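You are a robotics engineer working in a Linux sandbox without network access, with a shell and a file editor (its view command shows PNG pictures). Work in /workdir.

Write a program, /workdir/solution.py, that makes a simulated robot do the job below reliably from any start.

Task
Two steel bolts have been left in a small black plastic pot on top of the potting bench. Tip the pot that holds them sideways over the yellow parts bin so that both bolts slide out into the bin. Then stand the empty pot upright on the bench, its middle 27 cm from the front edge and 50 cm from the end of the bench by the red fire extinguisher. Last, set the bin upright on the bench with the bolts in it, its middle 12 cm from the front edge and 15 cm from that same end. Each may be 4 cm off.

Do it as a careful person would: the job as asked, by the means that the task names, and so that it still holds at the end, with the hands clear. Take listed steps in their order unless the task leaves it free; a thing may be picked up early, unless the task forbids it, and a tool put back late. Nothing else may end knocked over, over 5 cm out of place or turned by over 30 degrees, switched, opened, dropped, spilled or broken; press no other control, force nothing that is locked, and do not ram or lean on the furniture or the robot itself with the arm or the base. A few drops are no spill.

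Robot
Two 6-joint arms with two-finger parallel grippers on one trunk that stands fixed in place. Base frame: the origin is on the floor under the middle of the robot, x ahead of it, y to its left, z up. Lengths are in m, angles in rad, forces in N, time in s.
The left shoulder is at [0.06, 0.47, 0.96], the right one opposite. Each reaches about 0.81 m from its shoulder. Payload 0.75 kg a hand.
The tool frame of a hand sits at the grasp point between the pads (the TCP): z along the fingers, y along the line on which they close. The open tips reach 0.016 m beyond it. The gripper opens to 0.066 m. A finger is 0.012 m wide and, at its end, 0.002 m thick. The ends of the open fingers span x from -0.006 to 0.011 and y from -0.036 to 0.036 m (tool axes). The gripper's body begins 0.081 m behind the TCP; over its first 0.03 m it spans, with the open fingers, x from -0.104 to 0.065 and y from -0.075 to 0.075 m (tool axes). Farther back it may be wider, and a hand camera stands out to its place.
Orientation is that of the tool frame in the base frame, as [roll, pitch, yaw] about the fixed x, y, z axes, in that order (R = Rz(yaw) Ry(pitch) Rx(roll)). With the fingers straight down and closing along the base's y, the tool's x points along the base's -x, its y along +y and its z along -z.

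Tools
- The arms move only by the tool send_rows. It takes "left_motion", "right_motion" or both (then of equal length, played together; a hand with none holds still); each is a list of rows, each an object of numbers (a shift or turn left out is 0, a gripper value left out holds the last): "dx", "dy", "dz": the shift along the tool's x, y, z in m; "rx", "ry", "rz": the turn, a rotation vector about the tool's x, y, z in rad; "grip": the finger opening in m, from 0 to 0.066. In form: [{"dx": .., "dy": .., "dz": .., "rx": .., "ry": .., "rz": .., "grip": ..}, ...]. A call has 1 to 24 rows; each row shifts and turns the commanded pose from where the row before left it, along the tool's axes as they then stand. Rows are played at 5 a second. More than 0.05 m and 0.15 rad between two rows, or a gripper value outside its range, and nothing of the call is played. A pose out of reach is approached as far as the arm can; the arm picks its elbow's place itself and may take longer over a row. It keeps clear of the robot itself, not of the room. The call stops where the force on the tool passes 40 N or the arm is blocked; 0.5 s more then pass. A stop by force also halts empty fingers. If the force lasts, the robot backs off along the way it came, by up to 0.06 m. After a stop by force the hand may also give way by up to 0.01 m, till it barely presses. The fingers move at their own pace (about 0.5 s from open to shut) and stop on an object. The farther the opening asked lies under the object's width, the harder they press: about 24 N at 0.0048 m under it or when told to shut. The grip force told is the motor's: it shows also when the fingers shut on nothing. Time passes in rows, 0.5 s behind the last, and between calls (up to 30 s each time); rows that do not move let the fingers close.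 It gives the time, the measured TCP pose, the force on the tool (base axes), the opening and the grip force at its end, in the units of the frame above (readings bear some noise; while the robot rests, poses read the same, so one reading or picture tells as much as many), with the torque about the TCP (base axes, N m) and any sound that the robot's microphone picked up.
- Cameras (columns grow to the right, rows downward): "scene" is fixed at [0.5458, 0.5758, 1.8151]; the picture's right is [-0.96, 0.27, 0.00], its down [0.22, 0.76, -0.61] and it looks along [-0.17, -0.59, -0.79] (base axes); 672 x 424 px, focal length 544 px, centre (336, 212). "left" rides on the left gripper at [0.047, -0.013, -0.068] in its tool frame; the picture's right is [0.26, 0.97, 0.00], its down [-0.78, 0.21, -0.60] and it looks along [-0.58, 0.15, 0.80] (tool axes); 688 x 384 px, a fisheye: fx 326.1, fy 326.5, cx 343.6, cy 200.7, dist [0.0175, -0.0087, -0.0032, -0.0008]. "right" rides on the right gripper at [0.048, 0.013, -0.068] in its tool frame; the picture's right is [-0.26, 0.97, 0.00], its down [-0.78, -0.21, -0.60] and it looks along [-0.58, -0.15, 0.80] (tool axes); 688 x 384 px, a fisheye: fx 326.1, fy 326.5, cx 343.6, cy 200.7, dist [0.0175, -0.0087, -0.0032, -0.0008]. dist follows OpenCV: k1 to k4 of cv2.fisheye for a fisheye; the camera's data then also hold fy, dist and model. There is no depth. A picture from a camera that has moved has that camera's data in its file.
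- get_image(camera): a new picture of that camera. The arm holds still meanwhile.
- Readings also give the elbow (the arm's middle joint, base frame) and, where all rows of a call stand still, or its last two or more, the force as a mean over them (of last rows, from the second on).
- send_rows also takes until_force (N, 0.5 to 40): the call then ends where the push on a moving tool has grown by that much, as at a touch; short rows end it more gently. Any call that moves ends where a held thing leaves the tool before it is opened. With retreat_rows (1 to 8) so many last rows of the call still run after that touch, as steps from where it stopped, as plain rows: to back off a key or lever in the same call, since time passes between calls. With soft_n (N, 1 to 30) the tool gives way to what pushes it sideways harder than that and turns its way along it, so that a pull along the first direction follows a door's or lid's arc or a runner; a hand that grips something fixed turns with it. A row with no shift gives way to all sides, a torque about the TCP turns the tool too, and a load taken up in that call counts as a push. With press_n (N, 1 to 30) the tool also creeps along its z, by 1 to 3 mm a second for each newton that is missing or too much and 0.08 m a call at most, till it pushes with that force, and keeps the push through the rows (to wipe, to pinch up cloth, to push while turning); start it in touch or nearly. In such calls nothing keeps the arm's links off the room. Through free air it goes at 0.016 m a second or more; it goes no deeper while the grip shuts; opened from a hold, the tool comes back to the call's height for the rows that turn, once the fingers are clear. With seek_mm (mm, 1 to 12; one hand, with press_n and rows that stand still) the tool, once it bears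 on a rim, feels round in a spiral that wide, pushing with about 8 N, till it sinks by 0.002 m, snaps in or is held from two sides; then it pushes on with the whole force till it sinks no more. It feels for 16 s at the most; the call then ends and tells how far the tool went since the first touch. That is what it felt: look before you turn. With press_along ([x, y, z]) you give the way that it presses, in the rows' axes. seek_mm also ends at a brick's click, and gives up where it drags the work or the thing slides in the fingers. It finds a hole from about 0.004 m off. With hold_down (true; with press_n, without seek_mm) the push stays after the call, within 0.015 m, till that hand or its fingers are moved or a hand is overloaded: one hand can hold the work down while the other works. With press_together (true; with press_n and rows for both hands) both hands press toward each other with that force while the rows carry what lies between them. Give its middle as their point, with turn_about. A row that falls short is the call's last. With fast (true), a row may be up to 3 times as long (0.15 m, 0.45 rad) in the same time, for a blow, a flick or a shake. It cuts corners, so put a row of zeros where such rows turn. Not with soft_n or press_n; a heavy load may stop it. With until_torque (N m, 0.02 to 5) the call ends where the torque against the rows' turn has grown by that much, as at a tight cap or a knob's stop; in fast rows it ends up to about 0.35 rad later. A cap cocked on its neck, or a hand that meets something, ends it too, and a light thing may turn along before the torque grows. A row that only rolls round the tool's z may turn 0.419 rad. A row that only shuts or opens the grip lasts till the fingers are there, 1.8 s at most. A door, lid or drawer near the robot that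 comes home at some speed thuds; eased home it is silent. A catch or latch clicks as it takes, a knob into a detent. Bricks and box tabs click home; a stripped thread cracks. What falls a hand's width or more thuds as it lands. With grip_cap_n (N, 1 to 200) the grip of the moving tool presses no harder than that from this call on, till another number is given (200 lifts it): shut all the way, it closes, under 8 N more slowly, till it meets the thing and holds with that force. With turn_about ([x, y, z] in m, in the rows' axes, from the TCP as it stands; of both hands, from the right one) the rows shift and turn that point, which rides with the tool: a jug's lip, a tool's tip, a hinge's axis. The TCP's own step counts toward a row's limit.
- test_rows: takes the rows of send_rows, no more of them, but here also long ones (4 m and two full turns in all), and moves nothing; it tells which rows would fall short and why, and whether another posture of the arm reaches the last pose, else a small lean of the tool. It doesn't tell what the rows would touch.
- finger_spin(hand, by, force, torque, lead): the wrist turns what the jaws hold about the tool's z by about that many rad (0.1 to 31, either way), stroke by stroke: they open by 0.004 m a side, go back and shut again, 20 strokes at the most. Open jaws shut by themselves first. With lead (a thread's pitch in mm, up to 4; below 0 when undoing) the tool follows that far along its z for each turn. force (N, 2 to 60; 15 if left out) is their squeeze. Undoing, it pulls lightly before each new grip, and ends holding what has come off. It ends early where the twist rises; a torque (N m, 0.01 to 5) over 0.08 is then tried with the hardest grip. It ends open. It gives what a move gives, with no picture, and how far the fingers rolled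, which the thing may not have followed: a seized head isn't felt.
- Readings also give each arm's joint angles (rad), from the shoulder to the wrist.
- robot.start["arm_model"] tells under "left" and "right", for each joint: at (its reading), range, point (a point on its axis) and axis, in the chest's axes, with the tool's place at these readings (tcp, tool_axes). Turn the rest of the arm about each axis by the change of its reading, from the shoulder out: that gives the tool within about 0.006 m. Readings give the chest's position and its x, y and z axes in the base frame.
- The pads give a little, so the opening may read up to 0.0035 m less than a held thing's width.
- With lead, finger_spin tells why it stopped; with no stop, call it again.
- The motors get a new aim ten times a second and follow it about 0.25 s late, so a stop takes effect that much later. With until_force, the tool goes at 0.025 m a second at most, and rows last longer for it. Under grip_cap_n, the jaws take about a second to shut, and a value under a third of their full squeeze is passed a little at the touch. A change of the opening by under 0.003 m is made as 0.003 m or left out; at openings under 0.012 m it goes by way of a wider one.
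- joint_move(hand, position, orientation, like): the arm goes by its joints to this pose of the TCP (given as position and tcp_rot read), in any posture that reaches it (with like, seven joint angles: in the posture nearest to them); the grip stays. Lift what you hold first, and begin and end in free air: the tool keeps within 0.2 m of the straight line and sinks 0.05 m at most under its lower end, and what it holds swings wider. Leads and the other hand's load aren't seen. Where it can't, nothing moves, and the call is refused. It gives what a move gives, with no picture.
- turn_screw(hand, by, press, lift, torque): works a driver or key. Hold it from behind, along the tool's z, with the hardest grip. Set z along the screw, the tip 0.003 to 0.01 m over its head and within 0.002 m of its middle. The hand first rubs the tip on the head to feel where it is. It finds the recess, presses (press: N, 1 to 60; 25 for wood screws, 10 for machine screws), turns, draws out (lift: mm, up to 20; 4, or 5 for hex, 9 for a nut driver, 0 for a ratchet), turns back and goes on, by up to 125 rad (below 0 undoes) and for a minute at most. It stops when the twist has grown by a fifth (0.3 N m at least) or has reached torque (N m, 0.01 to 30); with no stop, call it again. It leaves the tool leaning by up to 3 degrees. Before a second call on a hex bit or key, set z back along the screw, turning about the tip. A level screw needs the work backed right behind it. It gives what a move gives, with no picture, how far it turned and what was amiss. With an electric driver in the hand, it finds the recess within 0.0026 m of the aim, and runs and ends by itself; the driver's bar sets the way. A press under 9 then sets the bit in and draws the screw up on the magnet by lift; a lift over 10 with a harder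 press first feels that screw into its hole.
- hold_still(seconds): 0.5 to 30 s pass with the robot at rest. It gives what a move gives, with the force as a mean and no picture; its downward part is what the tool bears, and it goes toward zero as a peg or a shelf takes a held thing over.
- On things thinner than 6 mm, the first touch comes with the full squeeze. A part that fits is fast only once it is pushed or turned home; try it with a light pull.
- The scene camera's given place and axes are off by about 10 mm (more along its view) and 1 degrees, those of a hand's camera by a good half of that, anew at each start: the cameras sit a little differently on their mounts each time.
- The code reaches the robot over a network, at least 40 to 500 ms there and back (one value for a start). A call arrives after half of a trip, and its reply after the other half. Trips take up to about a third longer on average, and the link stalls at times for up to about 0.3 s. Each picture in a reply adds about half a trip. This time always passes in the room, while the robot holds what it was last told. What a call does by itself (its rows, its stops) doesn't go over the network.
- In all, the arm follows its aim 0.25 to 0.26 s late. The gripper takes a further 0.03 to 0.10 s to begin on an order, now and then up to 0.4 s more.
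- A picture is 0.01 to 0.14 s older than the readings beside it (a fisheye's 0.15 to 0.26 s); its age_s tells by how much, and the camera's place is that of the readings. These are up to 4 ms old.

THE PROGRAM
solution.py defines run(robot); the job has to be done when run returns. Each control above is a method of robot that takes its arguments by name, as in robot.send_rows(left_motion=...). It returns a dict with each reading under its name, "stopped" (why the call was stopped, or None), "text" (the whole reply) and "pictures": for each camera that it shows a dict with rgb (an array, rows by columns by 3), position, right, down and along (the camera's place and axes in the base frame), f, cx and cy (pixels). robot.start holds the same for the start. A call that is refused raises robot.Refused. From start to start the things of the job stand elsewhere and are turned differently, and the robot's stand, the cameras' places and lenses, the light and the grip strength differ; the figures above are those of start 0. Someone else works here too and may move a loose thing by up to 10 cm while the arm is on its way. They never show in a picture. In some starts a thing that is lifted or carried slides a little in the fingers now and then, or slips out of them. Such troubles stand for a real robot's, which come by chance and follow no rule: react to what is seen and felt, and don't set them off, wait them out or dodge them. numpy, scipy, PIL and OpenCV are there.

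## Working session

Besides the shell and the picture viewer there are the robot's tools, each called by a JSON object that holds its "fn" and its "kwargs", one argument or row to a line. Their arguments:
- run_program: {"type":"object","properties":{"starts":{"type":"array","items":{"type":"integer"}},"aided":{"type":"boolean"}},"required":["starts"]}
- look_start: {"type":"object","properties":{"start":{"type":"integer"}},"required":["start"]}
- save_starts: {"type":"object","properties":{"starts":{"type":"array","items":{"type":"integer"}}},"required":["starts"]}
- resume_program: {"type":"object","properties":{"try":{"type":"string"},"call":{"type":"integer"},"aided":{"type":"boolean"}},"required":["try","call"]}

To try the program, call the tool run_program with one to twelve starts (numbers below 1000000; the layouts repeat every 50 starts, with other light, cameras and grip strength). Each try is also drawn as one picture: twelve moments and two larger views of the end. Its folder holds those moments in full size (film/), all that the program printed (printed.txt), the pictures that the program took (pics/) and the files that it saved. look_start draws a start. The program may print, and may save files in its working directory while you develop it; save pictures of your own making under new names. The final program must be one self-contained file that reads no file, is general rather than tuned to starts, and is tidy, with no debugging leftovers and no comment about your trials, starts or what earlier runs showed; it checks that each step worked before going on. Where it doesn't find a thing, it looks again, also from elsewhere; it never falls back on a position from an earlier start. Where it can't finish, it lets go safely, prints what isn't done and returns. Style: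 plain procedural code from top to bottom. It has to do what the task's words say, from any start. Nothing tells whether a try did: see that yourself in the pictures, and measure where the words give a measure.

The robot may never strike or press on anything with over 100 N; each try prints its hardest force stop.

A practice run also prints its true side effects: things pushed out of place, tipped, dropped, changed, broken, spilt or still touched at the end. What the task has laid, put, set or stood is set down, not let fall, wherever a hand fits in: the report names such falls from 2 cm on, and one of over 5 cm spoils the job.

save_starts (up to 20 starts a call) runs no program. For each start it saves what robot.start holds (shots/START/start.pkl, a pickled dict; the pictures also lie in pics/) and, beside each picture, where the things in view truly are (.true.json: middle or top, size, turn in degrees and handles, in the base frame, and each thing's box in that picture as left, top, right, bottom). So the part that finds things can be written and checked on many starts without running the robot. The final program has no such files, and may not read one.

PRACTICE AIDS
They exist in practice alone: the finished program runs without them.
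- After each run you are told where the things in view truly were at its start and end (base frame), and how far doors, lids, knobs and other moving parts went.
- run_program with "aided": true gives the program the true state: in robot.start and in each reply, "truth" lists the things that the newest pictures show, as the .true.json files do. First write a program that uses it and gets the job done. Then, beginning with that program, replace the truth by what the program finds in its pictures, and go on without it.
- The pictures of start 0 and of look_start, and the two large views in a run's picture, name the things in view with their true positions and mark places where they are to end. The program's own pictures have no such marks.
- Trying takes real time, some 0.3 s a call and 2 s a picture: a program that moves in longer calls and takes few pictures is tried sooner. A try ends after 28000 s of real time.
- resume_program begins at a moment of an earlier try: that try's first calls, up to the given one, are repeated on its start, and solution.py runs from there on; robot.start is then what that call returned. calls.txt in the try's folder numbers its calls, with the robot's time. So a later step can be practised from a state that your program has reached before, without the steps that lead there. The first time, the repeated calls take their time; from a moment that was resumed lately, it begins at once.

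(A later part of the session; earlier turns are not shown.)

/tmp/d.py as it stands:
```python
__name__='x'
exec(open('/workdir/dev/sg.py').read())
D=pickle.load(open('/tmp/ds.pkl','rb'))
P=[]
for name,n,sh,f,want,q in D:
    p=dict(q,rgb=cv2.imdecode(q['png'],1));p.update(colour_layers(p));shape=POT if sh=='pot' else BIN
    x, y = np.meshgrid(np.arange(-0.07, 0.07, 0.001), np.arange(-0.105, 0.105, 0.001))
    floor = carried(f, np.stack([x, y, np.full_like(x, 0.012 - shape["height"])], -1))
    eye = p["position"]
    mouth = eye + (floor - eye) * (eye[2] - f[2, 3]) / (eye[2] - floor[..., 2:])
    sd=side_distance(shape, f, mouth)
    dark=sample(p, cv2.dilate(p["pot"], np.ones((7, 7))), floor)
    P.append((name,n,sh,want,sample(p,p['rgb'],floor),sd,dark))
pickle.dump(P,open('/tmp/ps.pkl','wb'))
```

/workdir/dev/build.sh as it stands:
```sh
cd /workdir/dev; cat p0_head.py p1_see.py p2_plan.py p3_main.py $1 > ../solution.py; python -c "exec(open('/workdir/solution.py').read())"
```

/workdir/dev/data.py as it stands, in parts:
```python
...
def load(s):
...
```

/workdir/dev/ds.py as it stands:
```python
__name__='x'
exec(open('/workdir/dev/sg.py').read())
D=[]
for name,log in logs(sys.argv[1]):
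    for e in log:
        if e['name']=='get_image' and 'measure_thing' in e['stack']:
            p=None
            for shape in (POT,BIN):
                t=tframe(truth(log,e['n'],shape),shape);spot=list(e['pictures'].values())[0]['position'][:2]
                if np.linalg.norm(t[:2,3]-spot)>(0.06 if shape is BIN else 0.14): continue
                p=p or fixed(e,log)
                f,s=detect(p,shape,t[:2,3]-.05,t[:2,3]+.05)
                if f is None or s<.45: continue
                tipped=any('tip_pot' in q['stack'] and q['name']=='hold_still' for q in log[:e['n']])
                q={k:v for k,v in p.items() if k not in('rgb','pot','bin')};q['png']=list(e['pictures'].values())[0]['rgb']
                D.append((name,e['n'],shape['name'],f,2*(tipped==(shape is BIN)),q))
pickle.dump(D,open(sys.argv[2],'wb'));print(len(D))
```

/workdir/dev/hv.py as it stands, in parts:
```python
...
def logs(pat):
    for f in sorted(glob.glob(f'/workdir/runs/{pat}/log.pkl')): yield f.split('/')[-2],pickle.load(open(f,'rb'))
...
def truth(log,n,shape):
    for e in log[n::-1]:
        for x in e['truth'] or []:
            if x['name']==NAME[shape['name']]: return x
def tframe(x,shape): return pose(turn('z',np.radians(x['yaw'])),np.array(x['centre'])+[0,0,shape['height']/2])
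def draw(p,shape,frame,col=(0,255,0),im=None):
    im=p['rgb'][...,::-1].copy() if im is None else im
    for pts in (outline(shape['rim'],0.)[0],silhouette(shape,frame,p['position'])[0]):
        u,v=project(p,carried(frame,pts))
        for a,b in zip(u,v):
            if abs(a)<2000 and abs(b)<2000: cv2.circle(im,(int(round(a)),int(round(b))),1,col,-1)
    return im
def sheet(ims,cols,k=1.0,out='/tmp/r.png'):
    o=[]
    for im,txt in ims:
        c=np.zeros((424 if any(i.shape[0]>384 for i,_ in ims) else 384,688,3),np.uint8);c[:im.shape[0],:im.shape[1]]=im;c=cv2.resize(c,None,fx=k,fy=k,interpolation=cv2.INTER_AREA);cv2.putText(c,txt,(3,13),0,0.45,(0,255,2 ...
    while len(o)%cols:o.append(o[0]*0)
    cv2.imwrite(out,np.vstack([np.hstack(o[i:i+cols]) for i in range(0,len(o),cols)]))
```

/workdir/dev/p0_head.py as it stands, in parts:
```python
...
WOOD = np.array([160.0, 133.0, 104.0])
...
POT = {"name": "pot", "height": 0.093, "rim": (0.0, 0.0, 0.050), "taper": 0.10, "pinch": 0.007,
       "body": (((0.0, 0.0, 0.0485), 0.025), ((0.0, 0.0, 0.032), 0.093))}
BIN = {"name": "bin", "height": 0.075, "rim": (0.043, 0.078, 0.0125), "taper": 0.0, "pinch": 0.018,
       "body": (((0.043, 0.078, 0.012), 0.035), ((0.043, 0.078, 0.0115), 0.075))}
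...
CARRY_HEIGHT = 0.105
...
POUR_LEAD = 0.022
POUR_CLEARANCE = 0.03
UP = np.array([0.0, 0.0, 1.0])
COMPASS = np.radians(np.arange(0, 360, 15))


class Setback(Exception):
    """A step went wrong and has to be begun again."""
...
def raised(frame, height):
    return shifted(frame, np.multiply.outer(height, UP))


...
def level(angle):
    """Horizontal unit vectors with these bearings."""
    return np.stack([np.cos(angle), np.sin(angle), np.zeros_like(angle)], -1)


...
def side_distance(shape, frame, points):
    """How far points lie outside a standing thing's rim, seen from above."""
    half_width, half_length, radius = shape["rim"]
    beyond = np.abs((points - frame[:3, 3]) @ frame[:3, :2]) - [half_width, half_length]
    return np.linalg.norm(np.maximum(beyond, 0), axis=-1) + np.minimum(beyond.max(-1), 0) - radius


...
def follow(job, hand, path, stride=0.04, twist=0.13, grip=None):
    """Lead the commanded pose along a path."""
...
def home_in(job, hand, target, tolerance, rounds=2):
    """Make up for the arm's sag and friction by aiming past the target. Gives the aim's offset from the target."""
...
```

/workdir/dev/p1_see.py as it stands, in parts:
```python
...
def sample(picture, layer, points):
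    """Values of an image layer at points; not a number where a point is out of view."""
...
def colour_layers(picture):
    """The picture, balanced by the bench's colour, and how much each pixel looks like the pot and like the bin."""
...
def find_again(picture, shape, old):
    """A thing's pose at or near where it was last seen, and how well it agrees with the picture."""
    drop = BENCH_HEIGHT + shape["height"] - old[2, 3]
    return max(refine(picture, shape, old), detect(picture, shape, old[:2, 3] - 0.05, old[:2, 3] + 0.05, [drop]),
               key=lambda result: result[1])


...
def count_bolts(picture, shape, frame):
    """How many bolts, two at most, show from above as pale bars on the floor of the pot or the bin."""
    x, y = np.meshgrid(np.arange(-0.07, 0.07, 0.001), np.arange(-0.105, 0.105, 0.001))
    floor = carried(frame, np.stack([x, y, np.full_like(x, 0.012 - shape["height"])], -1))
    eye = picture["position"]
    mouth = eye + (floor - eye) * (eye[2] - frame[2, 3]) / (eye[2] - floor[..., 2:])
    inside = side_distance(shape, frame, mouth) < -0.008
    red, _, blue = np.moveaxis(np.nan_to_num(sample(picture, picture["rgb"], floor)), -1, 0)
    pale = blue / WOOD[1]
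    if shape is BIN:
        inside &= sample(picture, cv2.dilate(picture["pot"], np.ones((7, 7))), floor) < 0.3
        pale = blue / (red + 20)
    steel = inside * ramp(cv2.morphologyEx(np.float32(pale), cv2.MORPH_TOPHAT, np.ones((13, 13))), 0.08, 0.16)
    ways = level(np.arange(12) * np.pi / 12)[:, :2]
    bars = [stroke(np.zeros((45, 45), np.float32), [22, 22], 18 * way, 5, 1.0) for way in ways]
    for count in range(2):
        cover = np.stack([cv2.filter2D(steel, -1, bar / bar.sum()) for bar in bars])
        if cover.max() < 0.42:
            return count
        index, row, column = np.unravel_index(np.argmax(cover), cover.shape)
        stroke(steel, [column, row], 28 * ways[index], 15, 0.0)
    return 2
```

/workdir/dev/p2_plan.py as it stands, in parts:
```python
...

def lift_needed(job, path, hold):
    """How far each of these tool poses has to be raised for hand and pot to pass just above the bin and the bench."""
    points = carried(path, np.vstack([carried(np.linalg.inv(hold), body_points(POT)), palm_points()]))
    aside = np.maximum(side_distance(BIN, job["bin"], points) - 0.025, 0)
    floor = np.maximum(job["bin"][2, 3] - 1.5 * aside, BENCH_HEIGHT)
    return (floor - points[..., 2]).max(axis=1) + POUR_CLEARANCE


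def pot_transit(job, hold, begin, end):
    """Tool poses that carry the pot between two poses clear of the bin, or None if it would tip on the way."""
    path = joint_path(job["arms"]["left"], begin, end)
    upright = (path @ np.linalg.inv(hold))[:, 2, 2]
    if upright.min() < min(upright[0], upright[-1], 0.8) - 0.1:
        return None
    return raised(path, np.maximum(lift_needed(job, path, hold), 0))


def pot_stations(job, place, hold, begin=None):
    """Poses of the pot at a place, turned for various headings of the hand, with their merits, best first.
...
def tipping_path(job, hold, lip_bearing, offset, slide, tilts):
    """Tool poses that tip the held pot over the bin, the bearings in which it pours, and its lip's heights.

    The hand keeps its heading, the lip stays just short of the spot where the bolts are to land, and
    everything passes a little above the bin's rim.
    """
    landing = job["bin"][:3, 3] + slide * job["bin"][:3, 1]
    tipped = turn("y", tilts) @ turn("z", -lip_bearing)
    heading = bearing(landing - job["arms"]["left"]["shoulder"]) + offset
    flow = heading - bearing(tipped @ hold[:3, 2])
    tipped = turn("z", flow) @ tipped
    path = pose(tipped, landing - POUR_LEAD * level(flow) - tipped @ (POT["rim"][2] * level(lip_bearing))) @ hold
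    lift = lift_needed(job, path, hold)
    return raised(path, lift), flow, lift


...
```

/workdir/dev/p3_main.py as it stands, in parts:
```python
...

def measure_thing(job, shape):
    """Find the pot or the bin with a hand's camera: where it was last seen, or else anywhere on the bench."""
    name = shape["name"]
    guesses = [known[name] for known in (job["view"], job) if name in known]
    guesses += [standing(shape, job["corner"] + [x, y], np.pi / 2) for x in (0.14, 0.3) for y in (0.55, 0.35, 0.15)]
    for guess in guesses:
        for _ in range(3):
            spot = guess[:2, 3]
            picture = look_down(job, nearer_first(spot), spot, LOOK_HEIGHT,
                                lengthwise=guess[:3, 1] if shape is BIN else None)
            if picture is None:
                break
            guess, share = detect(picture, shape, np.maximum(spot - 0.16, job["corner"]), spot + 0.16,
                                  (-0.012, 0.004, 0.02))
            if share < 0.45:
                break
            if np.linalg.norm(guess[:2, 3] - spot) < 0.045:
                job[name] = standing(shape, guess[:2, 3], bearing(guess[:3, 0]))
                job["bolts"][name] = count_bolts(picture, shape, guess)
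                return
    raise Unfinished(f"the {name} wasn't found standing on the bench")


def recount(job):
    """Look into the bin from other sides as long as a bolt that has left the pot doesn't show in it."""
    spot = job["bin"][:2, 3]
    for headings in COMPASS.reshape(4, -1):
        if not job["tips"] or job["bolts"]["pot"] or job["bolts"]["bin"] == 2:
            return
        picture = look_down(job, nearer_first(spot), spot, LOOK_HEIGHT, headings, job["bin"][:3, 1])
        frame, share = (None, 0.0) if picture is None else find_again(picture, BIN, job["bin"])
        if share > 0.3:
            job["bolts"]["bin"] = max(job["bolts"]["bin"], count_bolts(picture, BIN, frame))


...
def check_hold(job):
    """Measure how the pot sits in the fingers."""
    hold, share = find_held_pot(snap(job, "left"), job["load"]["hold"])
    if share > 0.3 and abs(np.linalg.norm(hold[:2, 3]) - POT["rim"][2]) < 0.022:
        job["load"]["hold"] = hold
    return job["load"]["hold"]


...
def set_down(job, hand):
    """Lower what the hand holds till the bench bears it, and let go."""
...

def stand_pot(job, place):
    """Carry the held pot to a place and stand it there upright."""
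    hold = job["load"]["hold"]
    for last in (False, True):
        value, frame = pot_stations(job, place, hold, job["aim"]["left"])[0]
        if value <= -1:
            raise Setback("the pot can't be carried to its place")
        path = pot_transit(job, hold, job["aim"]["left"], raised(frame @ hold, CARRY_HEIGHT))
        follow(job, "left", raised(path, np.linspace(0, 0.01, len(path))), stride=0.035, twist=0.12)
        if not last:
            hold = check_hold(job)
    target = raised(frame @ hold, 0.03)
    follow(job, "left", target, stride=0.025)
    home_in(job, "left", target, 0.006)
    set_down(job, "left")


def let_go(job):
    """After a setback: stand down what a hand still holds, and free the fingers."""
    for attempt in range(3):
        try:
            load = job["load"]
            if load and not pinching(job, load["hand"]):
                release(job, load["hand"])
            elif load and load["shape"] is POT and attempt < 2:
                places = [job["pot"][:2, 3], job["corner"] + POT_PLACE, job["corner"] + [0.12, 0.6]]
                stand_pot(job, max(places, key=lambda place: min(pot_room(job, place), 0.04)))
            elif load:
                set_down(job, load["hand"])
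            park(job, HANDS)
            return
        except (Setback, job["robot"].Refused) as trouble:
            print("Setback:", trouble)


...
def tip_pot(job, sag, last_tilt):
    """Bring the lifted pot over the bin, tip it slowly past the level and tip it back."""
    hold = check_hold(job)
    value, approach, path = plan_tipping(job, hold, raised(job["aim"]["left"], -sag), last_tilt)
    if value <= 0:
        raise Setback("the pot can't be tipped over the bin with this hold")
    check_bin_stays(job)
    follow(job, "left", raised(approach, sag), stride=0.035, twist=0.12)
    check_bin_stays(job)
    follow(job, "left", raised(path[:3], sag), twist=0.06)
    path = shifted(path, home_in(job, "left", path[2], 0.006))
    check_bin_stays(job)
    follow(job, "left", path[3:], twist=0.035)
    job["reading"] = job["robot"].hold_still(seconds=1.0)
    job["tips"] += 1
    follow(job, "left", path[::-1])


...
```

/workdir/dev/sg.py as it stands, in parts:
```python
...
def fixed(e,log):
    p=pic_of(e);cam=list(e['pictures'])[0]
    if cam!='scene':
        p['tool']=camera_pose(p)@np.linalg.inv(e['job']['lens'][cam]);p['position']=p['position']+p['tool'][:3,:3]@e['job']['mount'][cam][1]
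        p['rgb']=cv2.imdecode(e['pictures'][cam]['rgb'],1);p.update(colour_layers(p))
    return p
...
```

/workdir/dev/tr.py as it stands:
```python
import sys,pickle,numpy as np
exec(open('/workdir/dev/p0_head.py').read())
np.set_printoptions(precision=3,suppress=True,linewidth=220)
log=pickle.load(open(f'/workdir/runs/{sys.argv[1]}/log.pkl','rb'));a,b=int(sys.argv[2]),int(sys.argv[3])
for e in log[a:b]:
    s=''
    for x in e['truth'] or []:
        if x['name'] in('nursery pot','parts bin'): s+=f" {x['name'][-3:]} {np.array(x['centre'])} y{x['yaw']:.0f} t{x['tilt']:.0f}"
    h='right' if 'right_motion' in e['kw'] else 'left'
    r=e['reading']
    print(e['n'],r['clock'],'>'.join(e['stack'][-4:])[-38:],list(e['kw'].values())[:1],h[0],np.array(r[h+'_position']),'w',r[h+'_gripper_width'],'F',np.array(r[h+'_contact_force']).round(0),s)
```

```bash
cd /workdir/dev; python - <<'E'
import pickle
log=pickle.load(open('/workdir/runs/016_start28/log.pkl','rb'))
print([x for x in log[36]['truth'] if x['name']=='nursery pot'])
E
cat > cl.py <<'E'
__name__='x'
exec(open('/workdir/dev/sg.py').read())
for name,log in logs(sys.argv[1]):
    out=[];last=None
    for e,nx in zip(log,log[1:]):
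        st=e['stack']
        if e['name']=='send_rows' and ('tip_pot' in st or ('stand_pot' in st and 'set_down' not in st and 'home_in' not in st) or ('lift' in st and 'move_pot' in st)):
            x=truth(log,e['n'],POT);b=np.array(truth(log,e['n'],BIN)['centre']);b0=np.array(truth(log,e['n']-1,BIN)['centre'])
            z=e['reading']['left_position'][2];a=nx['aim']['left'][2,3]
            mv=np.linalg.norm(b-b0)
            tag='L' if 'lift' in st else 'h' if 'home_in' in st else 'T' if 'tip_pot' in st else 'S'
            out.append(f"{tag}{(x['foot_top_z'][0]-.955)*1000:.0f}/{(a-z)*1000:.0f}"+(f'(bin {mv*1000:.0f})' if mv>.0015 else ''))
    print(name,*out)
E
python cl.py '01[3456]*'
```

```text
[{'name': 'nursery pot', 'centre': [0.418, -0.114, 0.988], 'size': [0.1, 0.1, 0.093], 'yaw': 11.0, 'tilt': 63, 'foot_top_z': [0.913, 1.062]}]
013_start0 L-75/1(bin 30) L37/21 T8/10 T-13/33 h-5/32 T45/22(bin 3) T19/5 S21/24 S19/24 S-51/10
013_start22 L-75/21(bin 22) L6/16 T15/4 T-9/28 h10/25 T29/18(bin 3) T35/1 S8/18 S24/2 S-53/-5
013_start24 L-75/25(bin 9) L-75/30(bin 5) L34/26 L32/21 T34/30 T25/-24 T19/2 T19/3 h-2/2 T49/6 T-39/39 S32/8 S32/7 S-78/29
013_start3 L-75/16(bin 16) L11/15 T17/2 T-9/26 h7/25 T68/13(bin 8) T32/-0 S26/1 S35/-1 S-74/21
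013_start31 L-75/1(bin 17) L27/23 S40/2 S32/2 S-47/-4 L25/23 T16/5 T4/9 h-12/7 T39/5(bin 12) T-19/23 S38/1 S58/6 S-59/5
013_start52 L19/23 T-5/9 T-24/33 h-6/32 T37/23(bin 12) T15/6 S6/24 S34/3 S-68/20
013_start67 L14/19 L27/18 T11/10 T-14/30 h-2/29 T48/20(bin 10) T26/6 S25/19 S21/20 S-42/-5
013_start71 L8/16 T7/10 T-12/34 h12/32 T74/22(bin 9) T34/7 S5/21 S33/2 S-61/10
014_start10 L14/18 T12/9 T16/1 h6/1 T54/6(bin 10) T-24/33 S11/31 S40/3 S-50/9
014_start11 L14/19 T4/9 T10/2 h0/5 T53/7(bin 6) T-31/36 S11/20 S10/21 S-52/1
014_start12 L24/17 T-13/8 T0/2 h-9/2 T43/5(bin 10) T-39/27 S17/26 S24/19 S-38/-3
014_start13 L-75/0 L20/13 T5/2 T-20/21 h-9/21 T38/12(bin 8) T15/2 S43/0 S42/-1 S-55/11
014_start14 L-75/25(bin 12) L-75/24(bin 13) L9/24 L22/22 T37/24 T29/-22 T26/1 T22/3 h1/2 T51/7(bin 6) T-26/33 S11/27 S42/-0 S-74/26
014_start22 L-75/25(bin 24) L22/16 T11/4 T-11/27 h7/26 T66/17(bin 6) T31/1 S12/23 S9/24 S-60/10
014_start24 L-75/25(bin 9) L-75/29(bin 6) L4/28 L18/27 T35/22 T12/-11 T-2/13 T-1/15 h-12/13 T41/7(bin 6) T-39/37 S17/21(bin 14) S23/4 S-78/25
014_start31 L-75/1(bin 18) L18/22 L30/23 T17/6 T14/1 h-8/-0 T40/5(bin 17) T-27/30 S15/30 S22/23 S-54/15
014_start4 L12/19 L21/20 T-9/11 T-23/35 h-7/35 T54/25(bin 23) T11/8 S14/16 S19/16 S-45/-5
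014_start5
014_start7 L4/24 L17/24 T18/8 T22/18 h5/31 h8/40 T94/9(bin 26) T7/26 S2/28 S30/3 S-78/24
014_start9 L-75/0 L24/15 T-2/5 T-15/24 h-5/28 T35/4(bin 8) T15/3 S19/22 S45/2 S-59/21
015_start15 L-75/5(bin 22) L10/26 L24/26 T15/9 T32/6 h14/4 T60/8(bin 17) T-27/32 S23/7 S21/9 S-79/25
015_start16 L19/11 T7/-1 T25/-3 h14/-4 T62/-2(bin 5) T-20/20 S30/-1 S40/-1 S-65/17
015_start17 L20/19 T7/7 T-18/31 h5/28 T55/22(bin 21) T32/6 S15/18 S41/2 S-39/-4
015_start18 L11/16 T23/-11 T7/1 T-15/22 h-3/21 T42/3(bin 24) T18/0 S42/1 S10/24 S-64/12
015_start19 L-75/14(bin 31) L15/16 T11/8 T19/1 h9/1 T55/6(bin 5) T-25/33 S9/29 S32/2 S-59/7 L47/17 L19/24 S19/28 S37/3 S-70/25
015_start20 L23/11 T9/3 T17/-5 h4/-5 T49/-1(bin 24) T-20/20 S41/-0 S40/0 S-37/-7
015_start23 L17/21 L27/20 T11/8 T32/2 h14/2 T57/8(bin 16) T-30/32 S4/32 S15/23 S-65/19
015_start25 L12/20 L22/19 T10/2 T27/-3 h5/-4 T49/-1(bin 9) T-34/24 S40/1 S40/-1 S-57/11
015_start26 L7/21 L16/21 T-13/11 T-14/23 T52/8 T-20/17 S14/23(bin 139) S31/4 S-58/8
015_start27 L19/18 T5/9 T13/2 h3/3 T53/6(bin 7) T-25/31 S33/3 S32/3 S-76/26
015_start4
015_start5 L8/19 L17/19 T27/7 T3/31 h17/29 T71/18(bin 7) T41/5 S46/1 S49/2 S-57/23
016_start1 L17/14 T17/2 T41/-3 h29/-4 T75/-0(bin 11) T-15/23 S14/17 S25/7 S-47/-5
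016_start2 L9/24 L22/23 T14/9 T-15/35 h1/32 T47/23(bin 9) T35/5 S-1/23 S35/3 S-69/22
016_start21 L18/17 T4/10 T-16/34 h7/33 T68/25(bin 12) T29/6 S18/25 S28/14 S-56/13
016_start28 L16/23 L26/23 T-7/10 T8/8 h-5/6 T48/7(bin 3) T-42/32 S1/28(bin 204) S9/27 S-19/-26(bin 12) L9/25 L23/25 S32/4 S33/3 S-71/20
016_start29 L-29/15 T-5/4 T-4/2 h-10/0 T40/1(bin 7) T-28/21 S8/17 S36/1 S-42/-6
016_start30 L20/17 T-1/9 T18/1 h9/1 T53/7(bin 2) T-36/33 S33/1 S42/2 S-66/26
016_start32 L-75/0 L22/11 T19/-3 T10/6 T-13/25 h-3/30 T39/14 T29/1 S23/18 S49/1 S-36/1
016_start33 L17/18 T-4/11 T20/3 h12/2 T58/8(bin 11) T-33/32 S33/3 S32/4 S-51/3
016_start34 L24/18 T2/14 T-25/36 h-3/37 T54/24(bin 9) T30/10 S14/30 S16/27 S-63/20
016_start35 L16/19 L25/19 T-4/11 T5/10 h-5/10 T48/7(bin 7) T-34/31 S26/21(bin 23) S35/14 S-34/-3
016_start4 L21/20 T1/12 T-22/36 h3/34 T68/23(bin 19) T30/7 S21/21 S12/27 S-68/22
016_start8 L11/22 L31/14 T2/7 T22/0 h0/1 T45/6(bin 11) T-38/28 S8/30 S33/7 S-56/11
```

```bash
cd /workdir/dev; python tr.py 016_start30 52 75 | cut -c1-200; cat > cb.py <<'E'
__name__='x'
exec(open('/workdir/dev/sg.py').read())
ims=[]
for name,log in logs(sys.argv[1]):
    tipped=False
    for e in log:
        tipped|=e['name']=='hold_still'
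        if tipped and e['name']=='get_image' and ('measure_thing' in e['stack'] or 'recount' in e['stack']):
            t=tframe(truth(log,e['n'],BIN),BIN);p=fixed(e,log)
            if np.linalg.norm(t[:2,3]-p['position'][:2])>.08: continue
            f,s=find_again(p,BIN,t)
            im=np.uint8(np.clip(p['rgb'],0,255));q=dict(p,rgb=im)
            ims.append((draw(q,BIN,f),f'{name} {e["n"]} c={count_bolts(p,BIN,f)} s={s:.2f}'))
sheet(ims,3,0.9)
E
python cb.py 016_start33
```

```text
52 96.5 measure_thing>look_down>snap>snap ['left'] l [0.64  0.15  1.085] w 0.066 F [-24.  12.  -8.]  pot [0.646 0.146 0.927] y6 t0 bin [ 0.439 -0.058  0.917] y171 t0
53 101.6 call_up>park>travel>follow [20] l [0.304 0.469 1.152] w 0.066 F [10. -0.  7.]  pot [0.646 0.146 0.927] y6 t0 bin [ 0.439 -0.058  0.917] y171 t0
54 104.8 look_down>call_up>travel>follow [13] r [ 0.437 -0.089  1.085] w 0.066 F [-20. -16. -11.]  pot [0.646 0.146 0.927] y6 t0 bin [ 0.439 -0.058  0.917] y171 t0
55 104.8 measure_thing>look_down>snap>snap ['right'] l [0.302 0.47  1.151] w 0.066 F [ 9. -1.  6.]  pot [0.646 0.146 0.927] y6 t0 bin [ 0.439 -0.058  0.917] y171 t0
56 110.6 overview>park>travel>follow [13] r [ 0.305 -0.468  1.161] w 0.066 F [12.  2.  9.]  pot [0.646 0.146 0.927] y6 t0 bin [ 0.439 -0.058  0.917] y171 t0
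57 110.6 take_stock>overview>snap>snap ['scene'] l [0.301 0.47  1.151] w 0.066 F [7. 0. 4.]  pot [0.646 0.146 0.927] y6 t0 bin [ 0.439 -0.058  0.917] y171 t0
58 116.0 take>call_up>travel>follow [14] r [ 0.388 -0.054  1.054] w 0.066 F [-16. -18. -11.]  pot [0.646 0.146 0.927] y6 t0 bin [ 0.439 -0.058  0.917] y171 t0
59 116.0 take>sight>snap>snap ['right'] l [0.301 0.47  1.151] w 0.066 F [6. 0. 2.]  pot [0.646 0.146 0.927] y6 t0 bin [ 0.439 -0.058  0.917] y171 t0
60 118.7 do_step>move_bin>take>follow [3] r [ 0.388 -0.046  1.004] w 0.066 F [9. 9. 6.]  pot [0.646 0.146 0.927] y6 t0 bin [ 0.439 -0.058  0.917] y171 t0
61 118.7 take>sight>snap>snap ['right'] l [0.3   0.47  1.151] w 0.066 F [ 5. -1.  2.]  pot [0.646 0.146 0.927] y6 t0 bin [ 0.439 -0.058  0.917] y171 t0
62 121.5 do_step>move_bin>take>follow [4] r [ 0.386 -0.047  0.944] w 0.066 F [3. 4. 6.]  pot [0.646 0.146 0.927] y6 t0 bin [ 0.439 -0.058  0.917] y171 t0
63 122.7 move_bin>take>set_grip>follow [1] r [ 0.386 -0.047  0.942] w 0.0023 F [ 4.  6. 10.]  pot [0.646 0.146 0.927] y6 t0 bin [ 0.438 -0.058  0.917] y171 t0
64 123.9 do_step>move_bin>lift>follow [3] r [ 0.384 -0.049  0.965] w 0.0022 F [-10. -11.  -9.]  pot [0.646 0.146 0.927] y6 t0 bin [ 0.435 -0.059  0.938] y171 t3
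65 125.9 work>do_step>move_bin>follow [7] r [ 0.438 -0.195  0.969] w 0.0022 F [17. 12.  1.]  pot [0.646 0.146 0.927] y6 t0 bin [ 0.492 -0.191  0.919] y169 t1
66 127.2 do_step>move_bin>set_down>follow [3] r [ 0.437 -0.196  0.969] w 0.0 F [-10.  -6.  -5.]  pot [0.646 0.146 0.927] y6 t0 bin [ 0.493 -0.191  0.917] y169 t0
67 128.2 let_go>release>set_grip>follow [1] r [ 0.436 -0.195  0.97 ] w 0.0398 F [3. 3. 3.]  pot [0.646 0.146 0.927] y6 t0 bin [ 0.511 -0.194  0.917] y168 t0
68 129.9 work>let_go>release>follow [5] r [ 0.437 -0.195  1.024] w 0.04 F [-1. -1. -9.]  pot [0.646 0.146 0.927] y6 t0 bin [ 0.511 -0.194  0.917] y168 t0
69 130.7 park>travel>rise>follow [1] r [ 0.436 -0.195  1.036] w 0.04 F [-2. -2. -8.]  pot [0.646 0.146 0.927] y6 t0 bin [ 0.511 -0.194  0.917] y168 t0
70 134.1 let_go>park>travel>follow [14] r [ 0.303 -0.471  1.158] w 0.066 F [12.  1.  9.]  pot [0.646 0.146 0.927] y6 t0 bin [ 0.511 -0.194  0.917] y168 t0
71 134.1 take_stock>overview>snap>snap ['scene'] l [0.3   0.47  1.152] w 0.066 F [-0.  1.  0.]  pot [0.646 0.146 0.927] y6 t0 bin [ 0.511 -0.194  0.917] y168 t0
72 140.4 look_down>call_up>travel>follow [20] l [0.638 0.152 1.082] w 0.066 F [-20.  10.  -6.]  pot [0.646 0.146 0.927] y6 t0 bin [ 0.511 -0.194  0.917] y168 t0
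73 140.4 measure_thing>look_down>snap>snap ['left'] l [0.638 0.152 1.082] w 0.066 F [-20.  10.  -6.]  pot [0.646 0.146 0.927] y6 t0 bin [ 0.511 -0.194  0.917] y168 t0
74 145.6 call_up>park>travel>follow [20] l [0.307 0.47  1.148] w 0.066 F [11. -1.  7.]  pot [0.646 0.146 0.927] y6 t0 bin [ 0.511 -0.194  0.917] y168 t0
```

View /tmp/r.png

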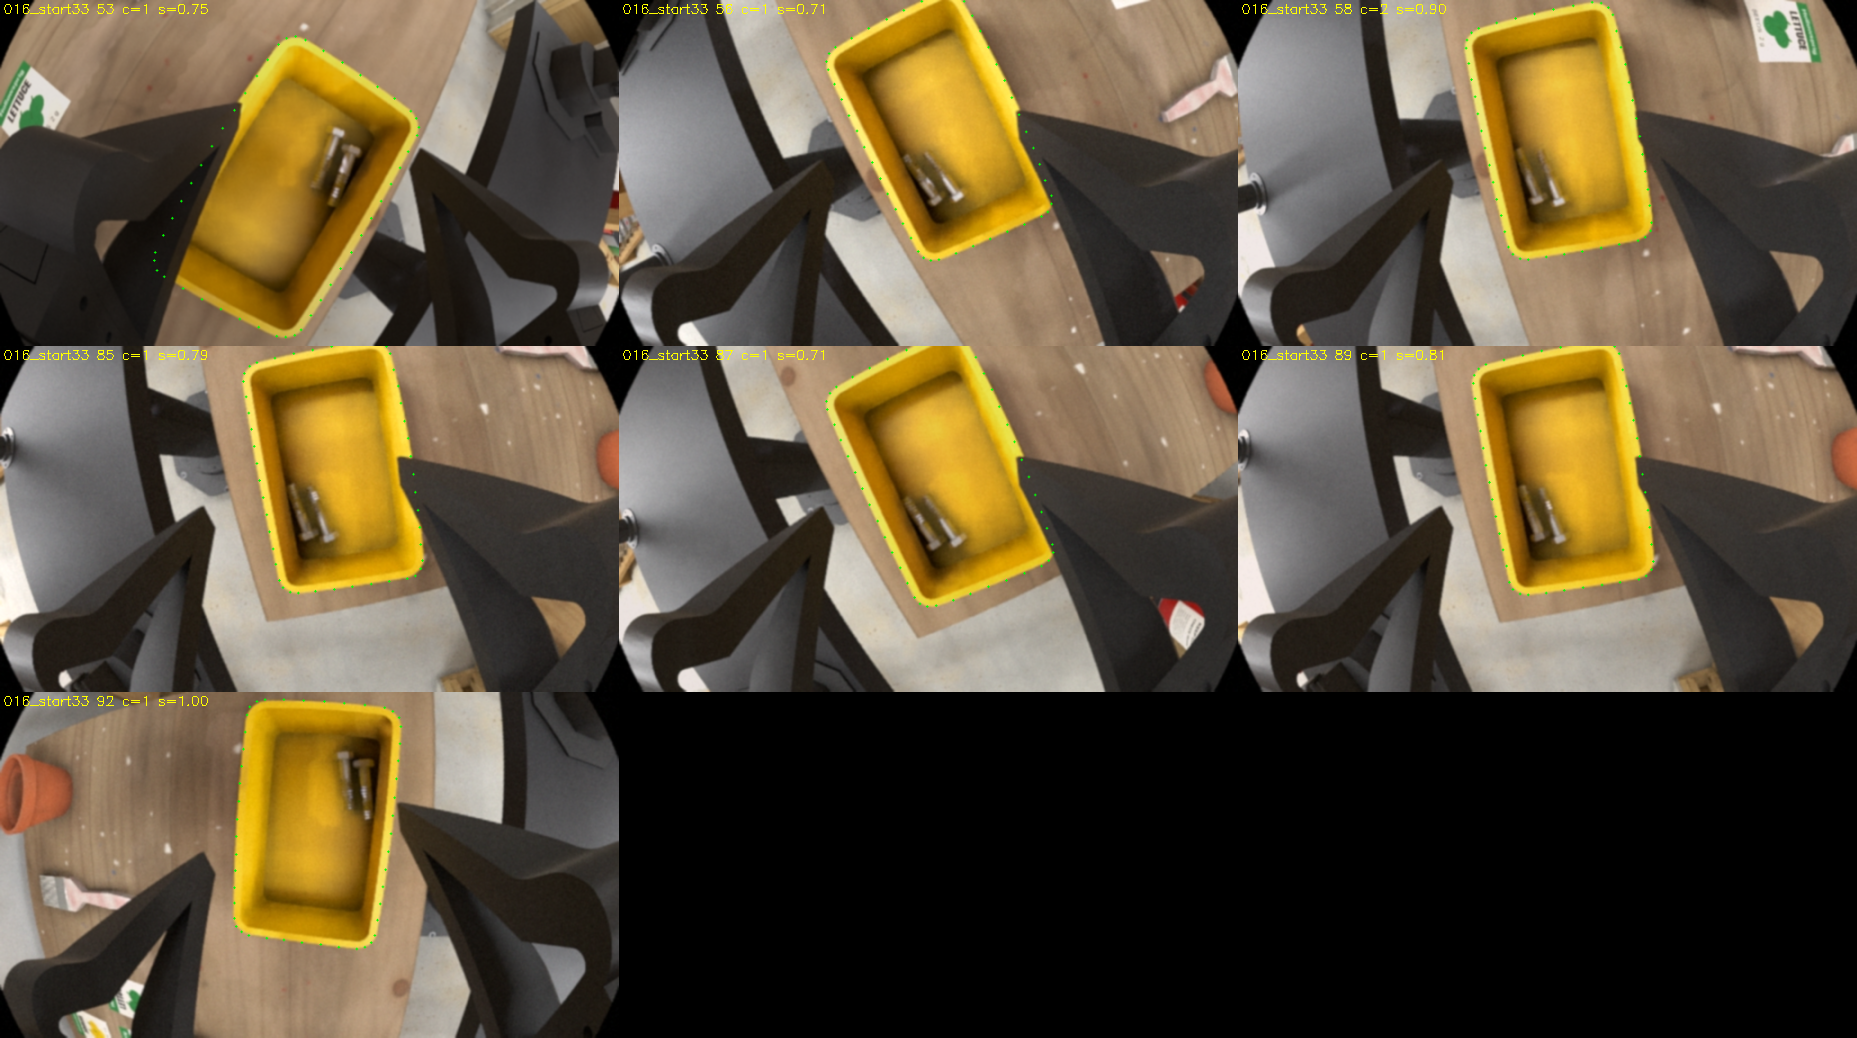

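```bash
cd /workdir/dev; sed -i "s/'measure_thing' in e\['stack'\]:/('measure_thing' in e['stack'] or 'recount' in e['stack']):/" ds.py; python ds.py '01[23456]*' /tmp/ds.pkl; python /tmp/d.py
cat > /tmp/e.py <<'E'
import pickle,cv2,numpy as np,sys
P=pickle.load(open('/tmp/ps.pkl','rb'))
def ramp(v,a,b): return np.float32(np.clip((v-a)/(b-a),0,1))
def bars(f,w=15,bw=5):
    out=[]
    K=[]
    for a in np.arange(12)*np.pi/12:
        d=np.array([np.cos(a),np.sin(a)]);k=cv2.line(np.zeros((45,45),np.float32),np.int32(np.round(22-18*d)),np.int32(np.round(22+18*d)),1.0,bw);K.append((d,k/k.sum()))
    f=f.copy()
    for i in range(3):
        R=np.stack([cv2.filter2D(f,-1,k,borderType=cv2.BORDER_CONSTANT) for d,k in K]);a,r,c=np.unravel_index(R.argmax(),R.shape);out.append(R.max())
        d=K[a][0];cv2.line(f,np.int32(np.round([c,r]-28*d)),np.int32(np.round([c,r]+28*d)),0.0,w)
    return out
def feat(sh,rgb,sd,dark,mode,lo,hi,k):
    rgb=np.nan_to_num(rgb);r,g,b=np.moveaxis(rgb,-1,0)
    inside=(sd<-0.008)&(dark<0.3)
    th=lambda v,k:cv2.morphologyEx(np.float32(v),cv2.MORPH_TOPHAT,np.ones((k,k),np.uint8))
    if mode=='ratio': v=th(b/(r+20),k)
    if mode=='two': v=np.maximum(th(b/(r+20),13),0.5*th(b/(r+20),k))
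    if mode=='gr': v=th((b+0.5*g)/(r+20),k)
    if mode=='gr2': v=th((b+g)/(r+20),k)
    if mode=='tex':
        l=np.log(r+20);t=cv2.GaussianBlur(np.abs(l-cv2.medianBlur(np.float32(l),5)),(0,0),2);v=th(b/(r+20),k)+2*t
    if mode=='tex2':
        l=np.log(b+20);t=cv2.GaussianBlur(np.abs(l-cv2.medianBlur(np.float32(l),5)),(0,0),2);v=th(b/(r+20),k)+2*t
    return ramp(v,lo,hi)*inside
for mode,lo,hi,k,w,bw in eval(sys.argv[1]):
    R={0:[],2:[]};N={0:[],2:[]}
    for name,n,s,want,rgb,sd,dark in P:
        if s!='bin': continue
        R[want].append(bars(feat(s,rgb,sd,dark,mode,lo,hi,k),w,bw));N[want].append((name,n))
    E,T=np.array(R[0]),np.array(R[2])
    print(mode,lo,hi,k,w,bw,'n',len(E),len(T))
    def show(t,v,N,hi,c=4):
        i=np.argsort(-v if hi else v)[:c];print('   ',t,*[f'{v[k]:.2f}({N[k][0][1:3]}_{N[k][0][9:]}:{N[k][1]})' for k in i])
    show('empty max',E[:,0],N[0],1);show('second min',T[:,1],N[2],0,10);show('third max',T[:,2],N[2],1)
E
python /tmp/e.py "[('ratio',.08,.16,13,15,5),('ratio',.06,.14,13,13,3),('ratio',.08,.16,17,13,3),('two',.07,.14,25,13,3),('gr',.08,.16,15,13,3),('gr2',.08,.16,15,13,3),('tex',.08,.18,13,13,3),('tex2',.1,.2,13,13,3)]"
```

```text
301
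ratio 0.08 0.16 13 15 5 n 83 100
    empty max 0.38(14_13:31) 0.21(16_28:9) 0.16(14_14:38) 0.14(15_15:41)
    second min 0.05(14_7:90) 0.25(16_32:116) 0.26(14_9:145) 0.28(16_32:80) 0.31(16_32:120) 0.31(16_33:85) 0.32(16_32:87) 0.32(16_32:84) 0.33(16_30:80) 0.33(15_27:54)
    third max 0.37(14_13:80) 0.35(14_31:92) 0.27(16_29:80) 0.18(15_26:84)
ratio 0.06 0.14 13 13 3 n 83 100
    empty max 0.51(14_13:31) 0.36(16_28:9) 0.34(14_14:38) 0.22(14_5:30)
    second min 0.07(14_7:90) 0.32(14_9:145) 0.41(16_33:85) 0.42(16_32:116) 0.43(16_32:80) 0.43(16_30:80) 0.44(16_33:89) 0.44(16_30:76) 0.45(16_30:83) 0.45(16_33:87)
    third max 0.49(14_31:92) 0.47(14_13:80) 0.45(16_29:80) 0.36(14_14:86)
ratio 0.08 0.16 17 13 3 n 83 100
    empty max 0.49(14_13:31) 0.45(16_28:9) 0.42(14_14:38) 0.25(15_15:9)
    second min 0.07(14_7:90) 0.36(14_9:145) 0.37(16_32:116) 0.40(16_33:85) 0.44(15_27:54) 0.44(16_33:89) 0.44(16_33:87) 0.44(16_30:83) 0.46(16_33:92) 0.46(16_30:76)
    third max 0.67(12_6:81) 0.53(14_13:80) 0.49(16_29:80) 0.47(14_31:92)
two 0.07 0.14 25 13 3 n 83 100
    empty max 0.50(14_13:31) 0.50(16_28:9) 0.32(14_14:38) 0.29(15_15:41)
    second min 0.07(14_7:90) 0.32(14_9:145) 0.41(16_32:116) 0.41(16_33:85) 0.42(16_32:80) 0.44(16_30:83) 0.44(16_33:89) 0.44(16_30:76) 0.44(16_30:80) 0.45(16_33:87)
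    third max 0.53(14_13:80) 0.50(16_29:80) 0.48(14_31:92) 0.38(12_6:81)
gr 0.08 0.16 15 13 3 n 83 100
    empty max 0.55(14_13:31) 0.53(14_14:38) 0.46(15_15:9) 0.46(16_28:9)
    second min 0.07(14_7:90) 0.32(14_9:145) 0.41(16_33:85) 0.41(16_32:116) 0.44(16_33:89) 0.45(16_33:87) 0.46(16_30:83) 0.46(16_33:92) 0.47(15_27:54) 0.47(16_30:76)
    third max 0.55(12_6:81) 0.54(14_13:80) 0.51(16_29:80) 0.50(14_31:92)
gr2 0.08 0.16 15 13 3 n 83 100
    empty max 0.66(14_14:38) 0.64(15_15:9) 0.63(14_13:31) 0.50(16_28:9)
    second min 0.07(14_7:90) 0.37(14_9:145) 0.42(16_33:85) 0.44(16_33:89) 0.45(16_32:116) 0.46(16_33:87) 0.46(16_33:92) 0.49(16_30:83) 0.49(16_30:80) 0.49(15_27:54)
    third max 0.78(15_5:86) 0.76(12_6:81) 0.69(14_11:86) 0.69(16_8:99)
tex 0.08 0.18 13 13 3 n 83 100
    empty max 0.49(14_13:31) 0.29(16_28:9) 0.22(14_14:38) 0.19(15_15:41)
    second min 0.07(14_7:90) 0.36(14_9:145) 0.41(16_33:85) 0.42(16_32:80) 0.44(16_32:116) 0.44(16_33:89) 0.44(16_30:80) 0.45(16_33:87) 0.46(16_30:76) 0.46(16_33:92)
    third max 0.48(14_31:92) 0.47(14_13:80) 0.38(14_14:86) 0.36(16_29:80)
tex2 0.1 0.2 13 13 3 n 83 100
    empty max 0.87(13_31:76) 0.84(14_31:39) 0.75(14_4:20) 0.69(14_9:30)
    second min 0.42(16_33:85) 0.44(16_33:89) 0.44(16_33:87) 0.46(16_32:116) 0.46(16_33:92) 0.49(16_30:80) 0.49(16_32:80) 0.49(14_9:145) 0.51(16_30:76) 0.52(16_29:80)
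    third max 0.75(15_17:52) 0.74(16_4:60) 0.65(14_4:64) 0.61(15_27:84)
```

```bash
cd /workdir/dev; cat > /tmp/f.py <<'E'
import sys;sys.argv=['','[]']
exec(open('/tmp/e.py').read())
want=[('016_start32',116),('016_start32',80),('016_start33',85),('016_start30',80),('016_start29',80),('014_start13',31),('014_start13',80),('014_start31',92),('016_start28',9)]
top=[];bot=[]
for name,n,s,w,rgb,sd,dark in P:
    if (name,n) in want and s=='bin':
        im=np.uint8(np.clip(np.nan_to_num(rgb),0,255))[...,::-1].copy();cv2.putText(im,f'{name[1:3]}_{name[9:]} {n}',(2,10),0,0.35,(255,255,255),1);top.append(im)
        bot.append(np.repeat(np.uint8(255*feat(s,rgb,sd,dark,'ratio',.06,.14,13))[...,None],3,2))
cv2.imwrite('/tmp/r.png',cv2.resize(np.vstack([np.hstack(top),np.hstack(bot)]),None,fx=1.5,fy=1.5))
E
python /tmp/f.py
```

```text
(no output)
```

View /tmp/r.png

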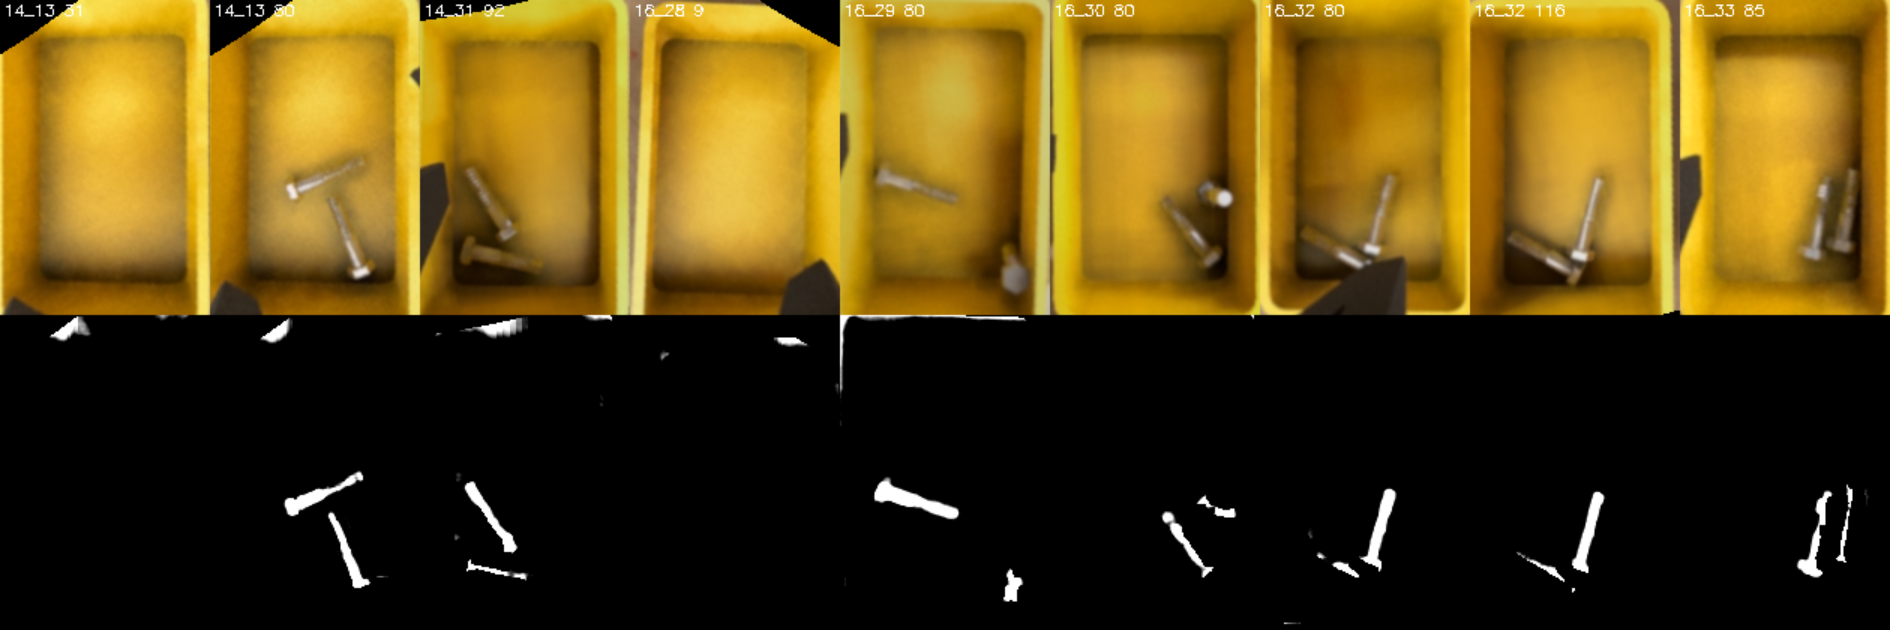

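```bash
cd /workdir/dev; python - <<'E'
s=open('/tmp/d.py').read()
s=s.replace('''dark=sample(p, cv2.dilate(p["pot"], np.ones((7, 7))), floor)''','''dark=sample(p, cv2.dilate(cv2.erode(p["pot"]*(1-p["bin"]), np.ones((9, 9))),np.ones((21,21))), floor);sd=np.maximum(sd,side_distance(shape,f,floor)-0.008)''')
open('/tmp/d.py','w').write(s)
E
python /tmp/d.py; python /tmp/e.py "[('ratio',.08,.16,13,15,5),('ratio',.06,.14,13,13,3),('ratio',.08,.16,15,13,3),('ratio',.08,.16,15,13,5)]"
```

```text
ratio 0.08 0.16 13 15 5 n 83 100
    empty max 0.21(16_28:9) 0.04(16_34:9) 0.04(14_9:66) 0.02(16_21:8)
    second min 0.04(14_7:90) 0.17(16_32:118) 0.22(16_32:89) 0.26(14_9:145) 0.28(16_32:80) 0.29(16_32:84) 0.32(13_31:150) 0.35(16_32:87) 0.35(16_30:83) 0.36(16_32:116)
    third max 0.30(16_32:116) 0.20(16_8:66) 0.18(14_14:86) 0.17(16_30:83)
ratio 0.06 0.14 13 13 3 n 83 100
    empty max 0.36(16_28:9) 0.13(14_9:51) 0.13(16_34:9) 0.11(14_9:66)
    second min 0.07(14_7:90) 0.29(16_32:84) 0.31(16_32:89) 0.32(14_9:145) 0.39(16_32:80) 0.46(13_31:150) 0.46(16_29:55) 0.49(15_20:87) 0.53(13_52:63) 0.54(13_3:80)
    third max 0.48(16_32:78) 0.37(16_33:53) 0.36(14_14:86) 0.35(13_3:107)
ratio 0.08 0.16 15 13 3 n 83 100
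    empty max 0.38(16_28:9) 0.12(14_9:51) 0.11(16_34:9) 0.08(14_9:66)
    second min 0.06(14_7:90) 0.19(16_32:87) 0.28(16_32:84) 0.32(16_32:89) 0.33(16_32:80) 0.36(14_9:145) 0.39(16_32:116) 0.42(13_31:150) 0.47(16_29:55) 0.48(15_20:87)
    third max 0.47(16_32:78) 0.37(16_30:78) 0.35(14_14:86) 0.34(16_33:53)
ratio 0.08 0.16 15 13 5 n 83 100
    empty max 0.26(16_28:9) 0.08(16_34:9) 0.08(14_9:51) 0.06(14_9:66)
    second min 0.04(14_7:90) 0.19(16_32:118) 0.25(16_32:84) 0.26(16_32:89) 0.29(16_32:80) 0.29(14_9:145) 0.32(13_31:150) 0.38(16_32:87) 0.38(16_30:83) 0.39(16_32:116)
    third max 0.31(16_32:120) 0.30(16_32:116) 0.27(14_14:86) 0.26(16_32:78)
```

```bash
cd /workdir/dev; python - <<'E'
s=open('p1_see.py').read()
old=s[s.index('    inside = side_distance(shape, frame, mouth) < -0.008'):s.index('    ways = level(')]
new='''    inside = (side_distance(shape, frame, mouth) < -0.008) & (side_distance(shape, frame, floor) < -0.002)
    red, _, blue = np.moveaxis(np.nan_to_num(sample(picture, picture["rgb"], floor)), -1, 0)
    pale = blue / WOOD[0]
    if shape is BIN:
        fingers = cv2.dilate(cv2.erode(picture["pot"] * (1 - picture["bin"]), np.ones((9, 9))), np.ones((21, 21)))
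        inside &= sample(picture, fingers, floor) < 0.3
        pale = blue / (red + 20)
    steel = inside * ramp(cv2.morphologyEx(np.float32(pale), cv2.MORPH_TOPHAT, np.ones((13, 13))), 0.06, 0.14)
'''
s=s.replace(old,new).replace("18 * way, 5, 1.0)","18 * way, 3, 1.0)")
open('p1_see.py','w').write(s)

s=open('p0_head.py').read()
s=s.replace('''POUR_CLEARANCE = 0.03
''','''POUR_CLEARANCE = 0.03
CARRY_CLEARANCE = 0.045
DEEPEST_SAG = 0.03
''')
open('p0_head.py','w').write(s)

s=open('p2_plan.py').read()
s=s.replace('''def lift_needed(job, path, hold):
    """How far each of these tool poses has to be raised for hand and pot to pass just above the bin and the bench."""''','''def lift_needed(job, path, hold, clearance):
    """How far each of these tool poses has to be raised for hand and pot to clear the bin and the bench."""''')
s=s.replace(".max(axis=1) + POUR_CLEARANCE",".max(axis=1) + clearance")
s=s.replace("np.maximum(lift_needed(job, path, hold), 0)","np.maximum(lift_needed(job, path, hold, CARRY_CLEARANCE), 0)")
s=s.replace("lift = lift_needed(job, path, hold)","lift = lift_needed(job, path, hold, POUR_CLEARANCE)")
open('p2_plan.py','w').write(s)

s=open('p3_main.py').read()
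old=s[s.index('def stand_pot'):s.index('def let_go')]
new='''def stand_pot(job, place):
    """Carry the held pot to a place and stand it there upright."""
    hold = job["load"]["hold"]
    for last in (False, True):
        begin = raised(job["aim"]["left"], -DEEPEST_SAG)
        value, frame = pot_stations(job, place, hold, begin)[0]
        if value <= -1:
            raise Setback("the pot can't be carried to its place")
        path = pot_transit(job, hold, begin, raised(frame @ hold, CARRY_HEIGHT))
        follow(job, "left", raised(path, DEEPEST_SAG), stride=0.035, twist=0.12)
        if not last:
            hold = check_hold(job)
    target = raised(frame @ hold, 0.03)
    follow(job, "left", raised(target, 0.015), stride=0.025)
    home_in(job, "left", target, 0.006)
    set_down(job, "left")


'''
s=s.replace(old,new)
s=s.replace('''    follow(job, "left", path[::-1])
''','''    follow(job, "left", raised(path[::-1], np.minimum(0.02 * np.arange(len(path)), DEEPEST_SAG + 0.02)))
''')
s=s.replace('''                job["bolts"][name] = count_bolts(picture, shape, guess)
''','''                note_bolts(job, picture, shape, guess)
''')
s=s.replace('''            job["bolts"]["bin"] = max(job["bolts"]["bin"], count_bolts(picture, BIN, frame))
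''','''            note_bolts(job, picture, BIN, frame)
''')
s=s.replace('''def measure_thing(job, shape):''','''def note_bolts(job, picture, shape, frame):
    """Count the bolts in a thing. One that has been seen in the bin stays there, even if a later view hides it."""
    known = job["bolts"]["bin"] if shape is BIN and job["tips"] else 0
    job["bolts"][shape["name"]] = max(known, count_bolts(picture, shape, frame))


def measure_thing(job, shape):''')
open('p3_main.py','w').write(s)
E
cat > cnt.py <<'E'
__name__='x'
exec(open('/workdir/dev/sg.py').read())
from collections import Counter
C=Counter()
for name,n,sh,f,want,q in pickle.load(open('/tmp/ds.pkl','rb')):
    p=dict(q,rgb=cv2.imdecode(q['png'],1));p.update(colour_layers(p));c=count_bolts(p,POT if sh=='pot' else BIN,f);C[sh,want,c]+=1
    if c!=want: print(name,n,sh,want,c)
print(C)
E
python cnt.py; sh build.sh dbg.py
```

```text
014_start5 11 pot 2 1
014_start7 90 bin 2 1
014_start9 145 bin 2 1
016_start29 55 bin 2 1
016_start32 80 bin 2 1
016_start32 84 bin 2 1
016_start32 89 bin 2 1
Counter({('bin', 2, 2): 94, ('bin', 0, 0): 83, ('pot', 2, 2): 69, ('pot', 0, 0): 48, ('bin', 2, 1): 6, ('pot', 2, 1): 1})
```

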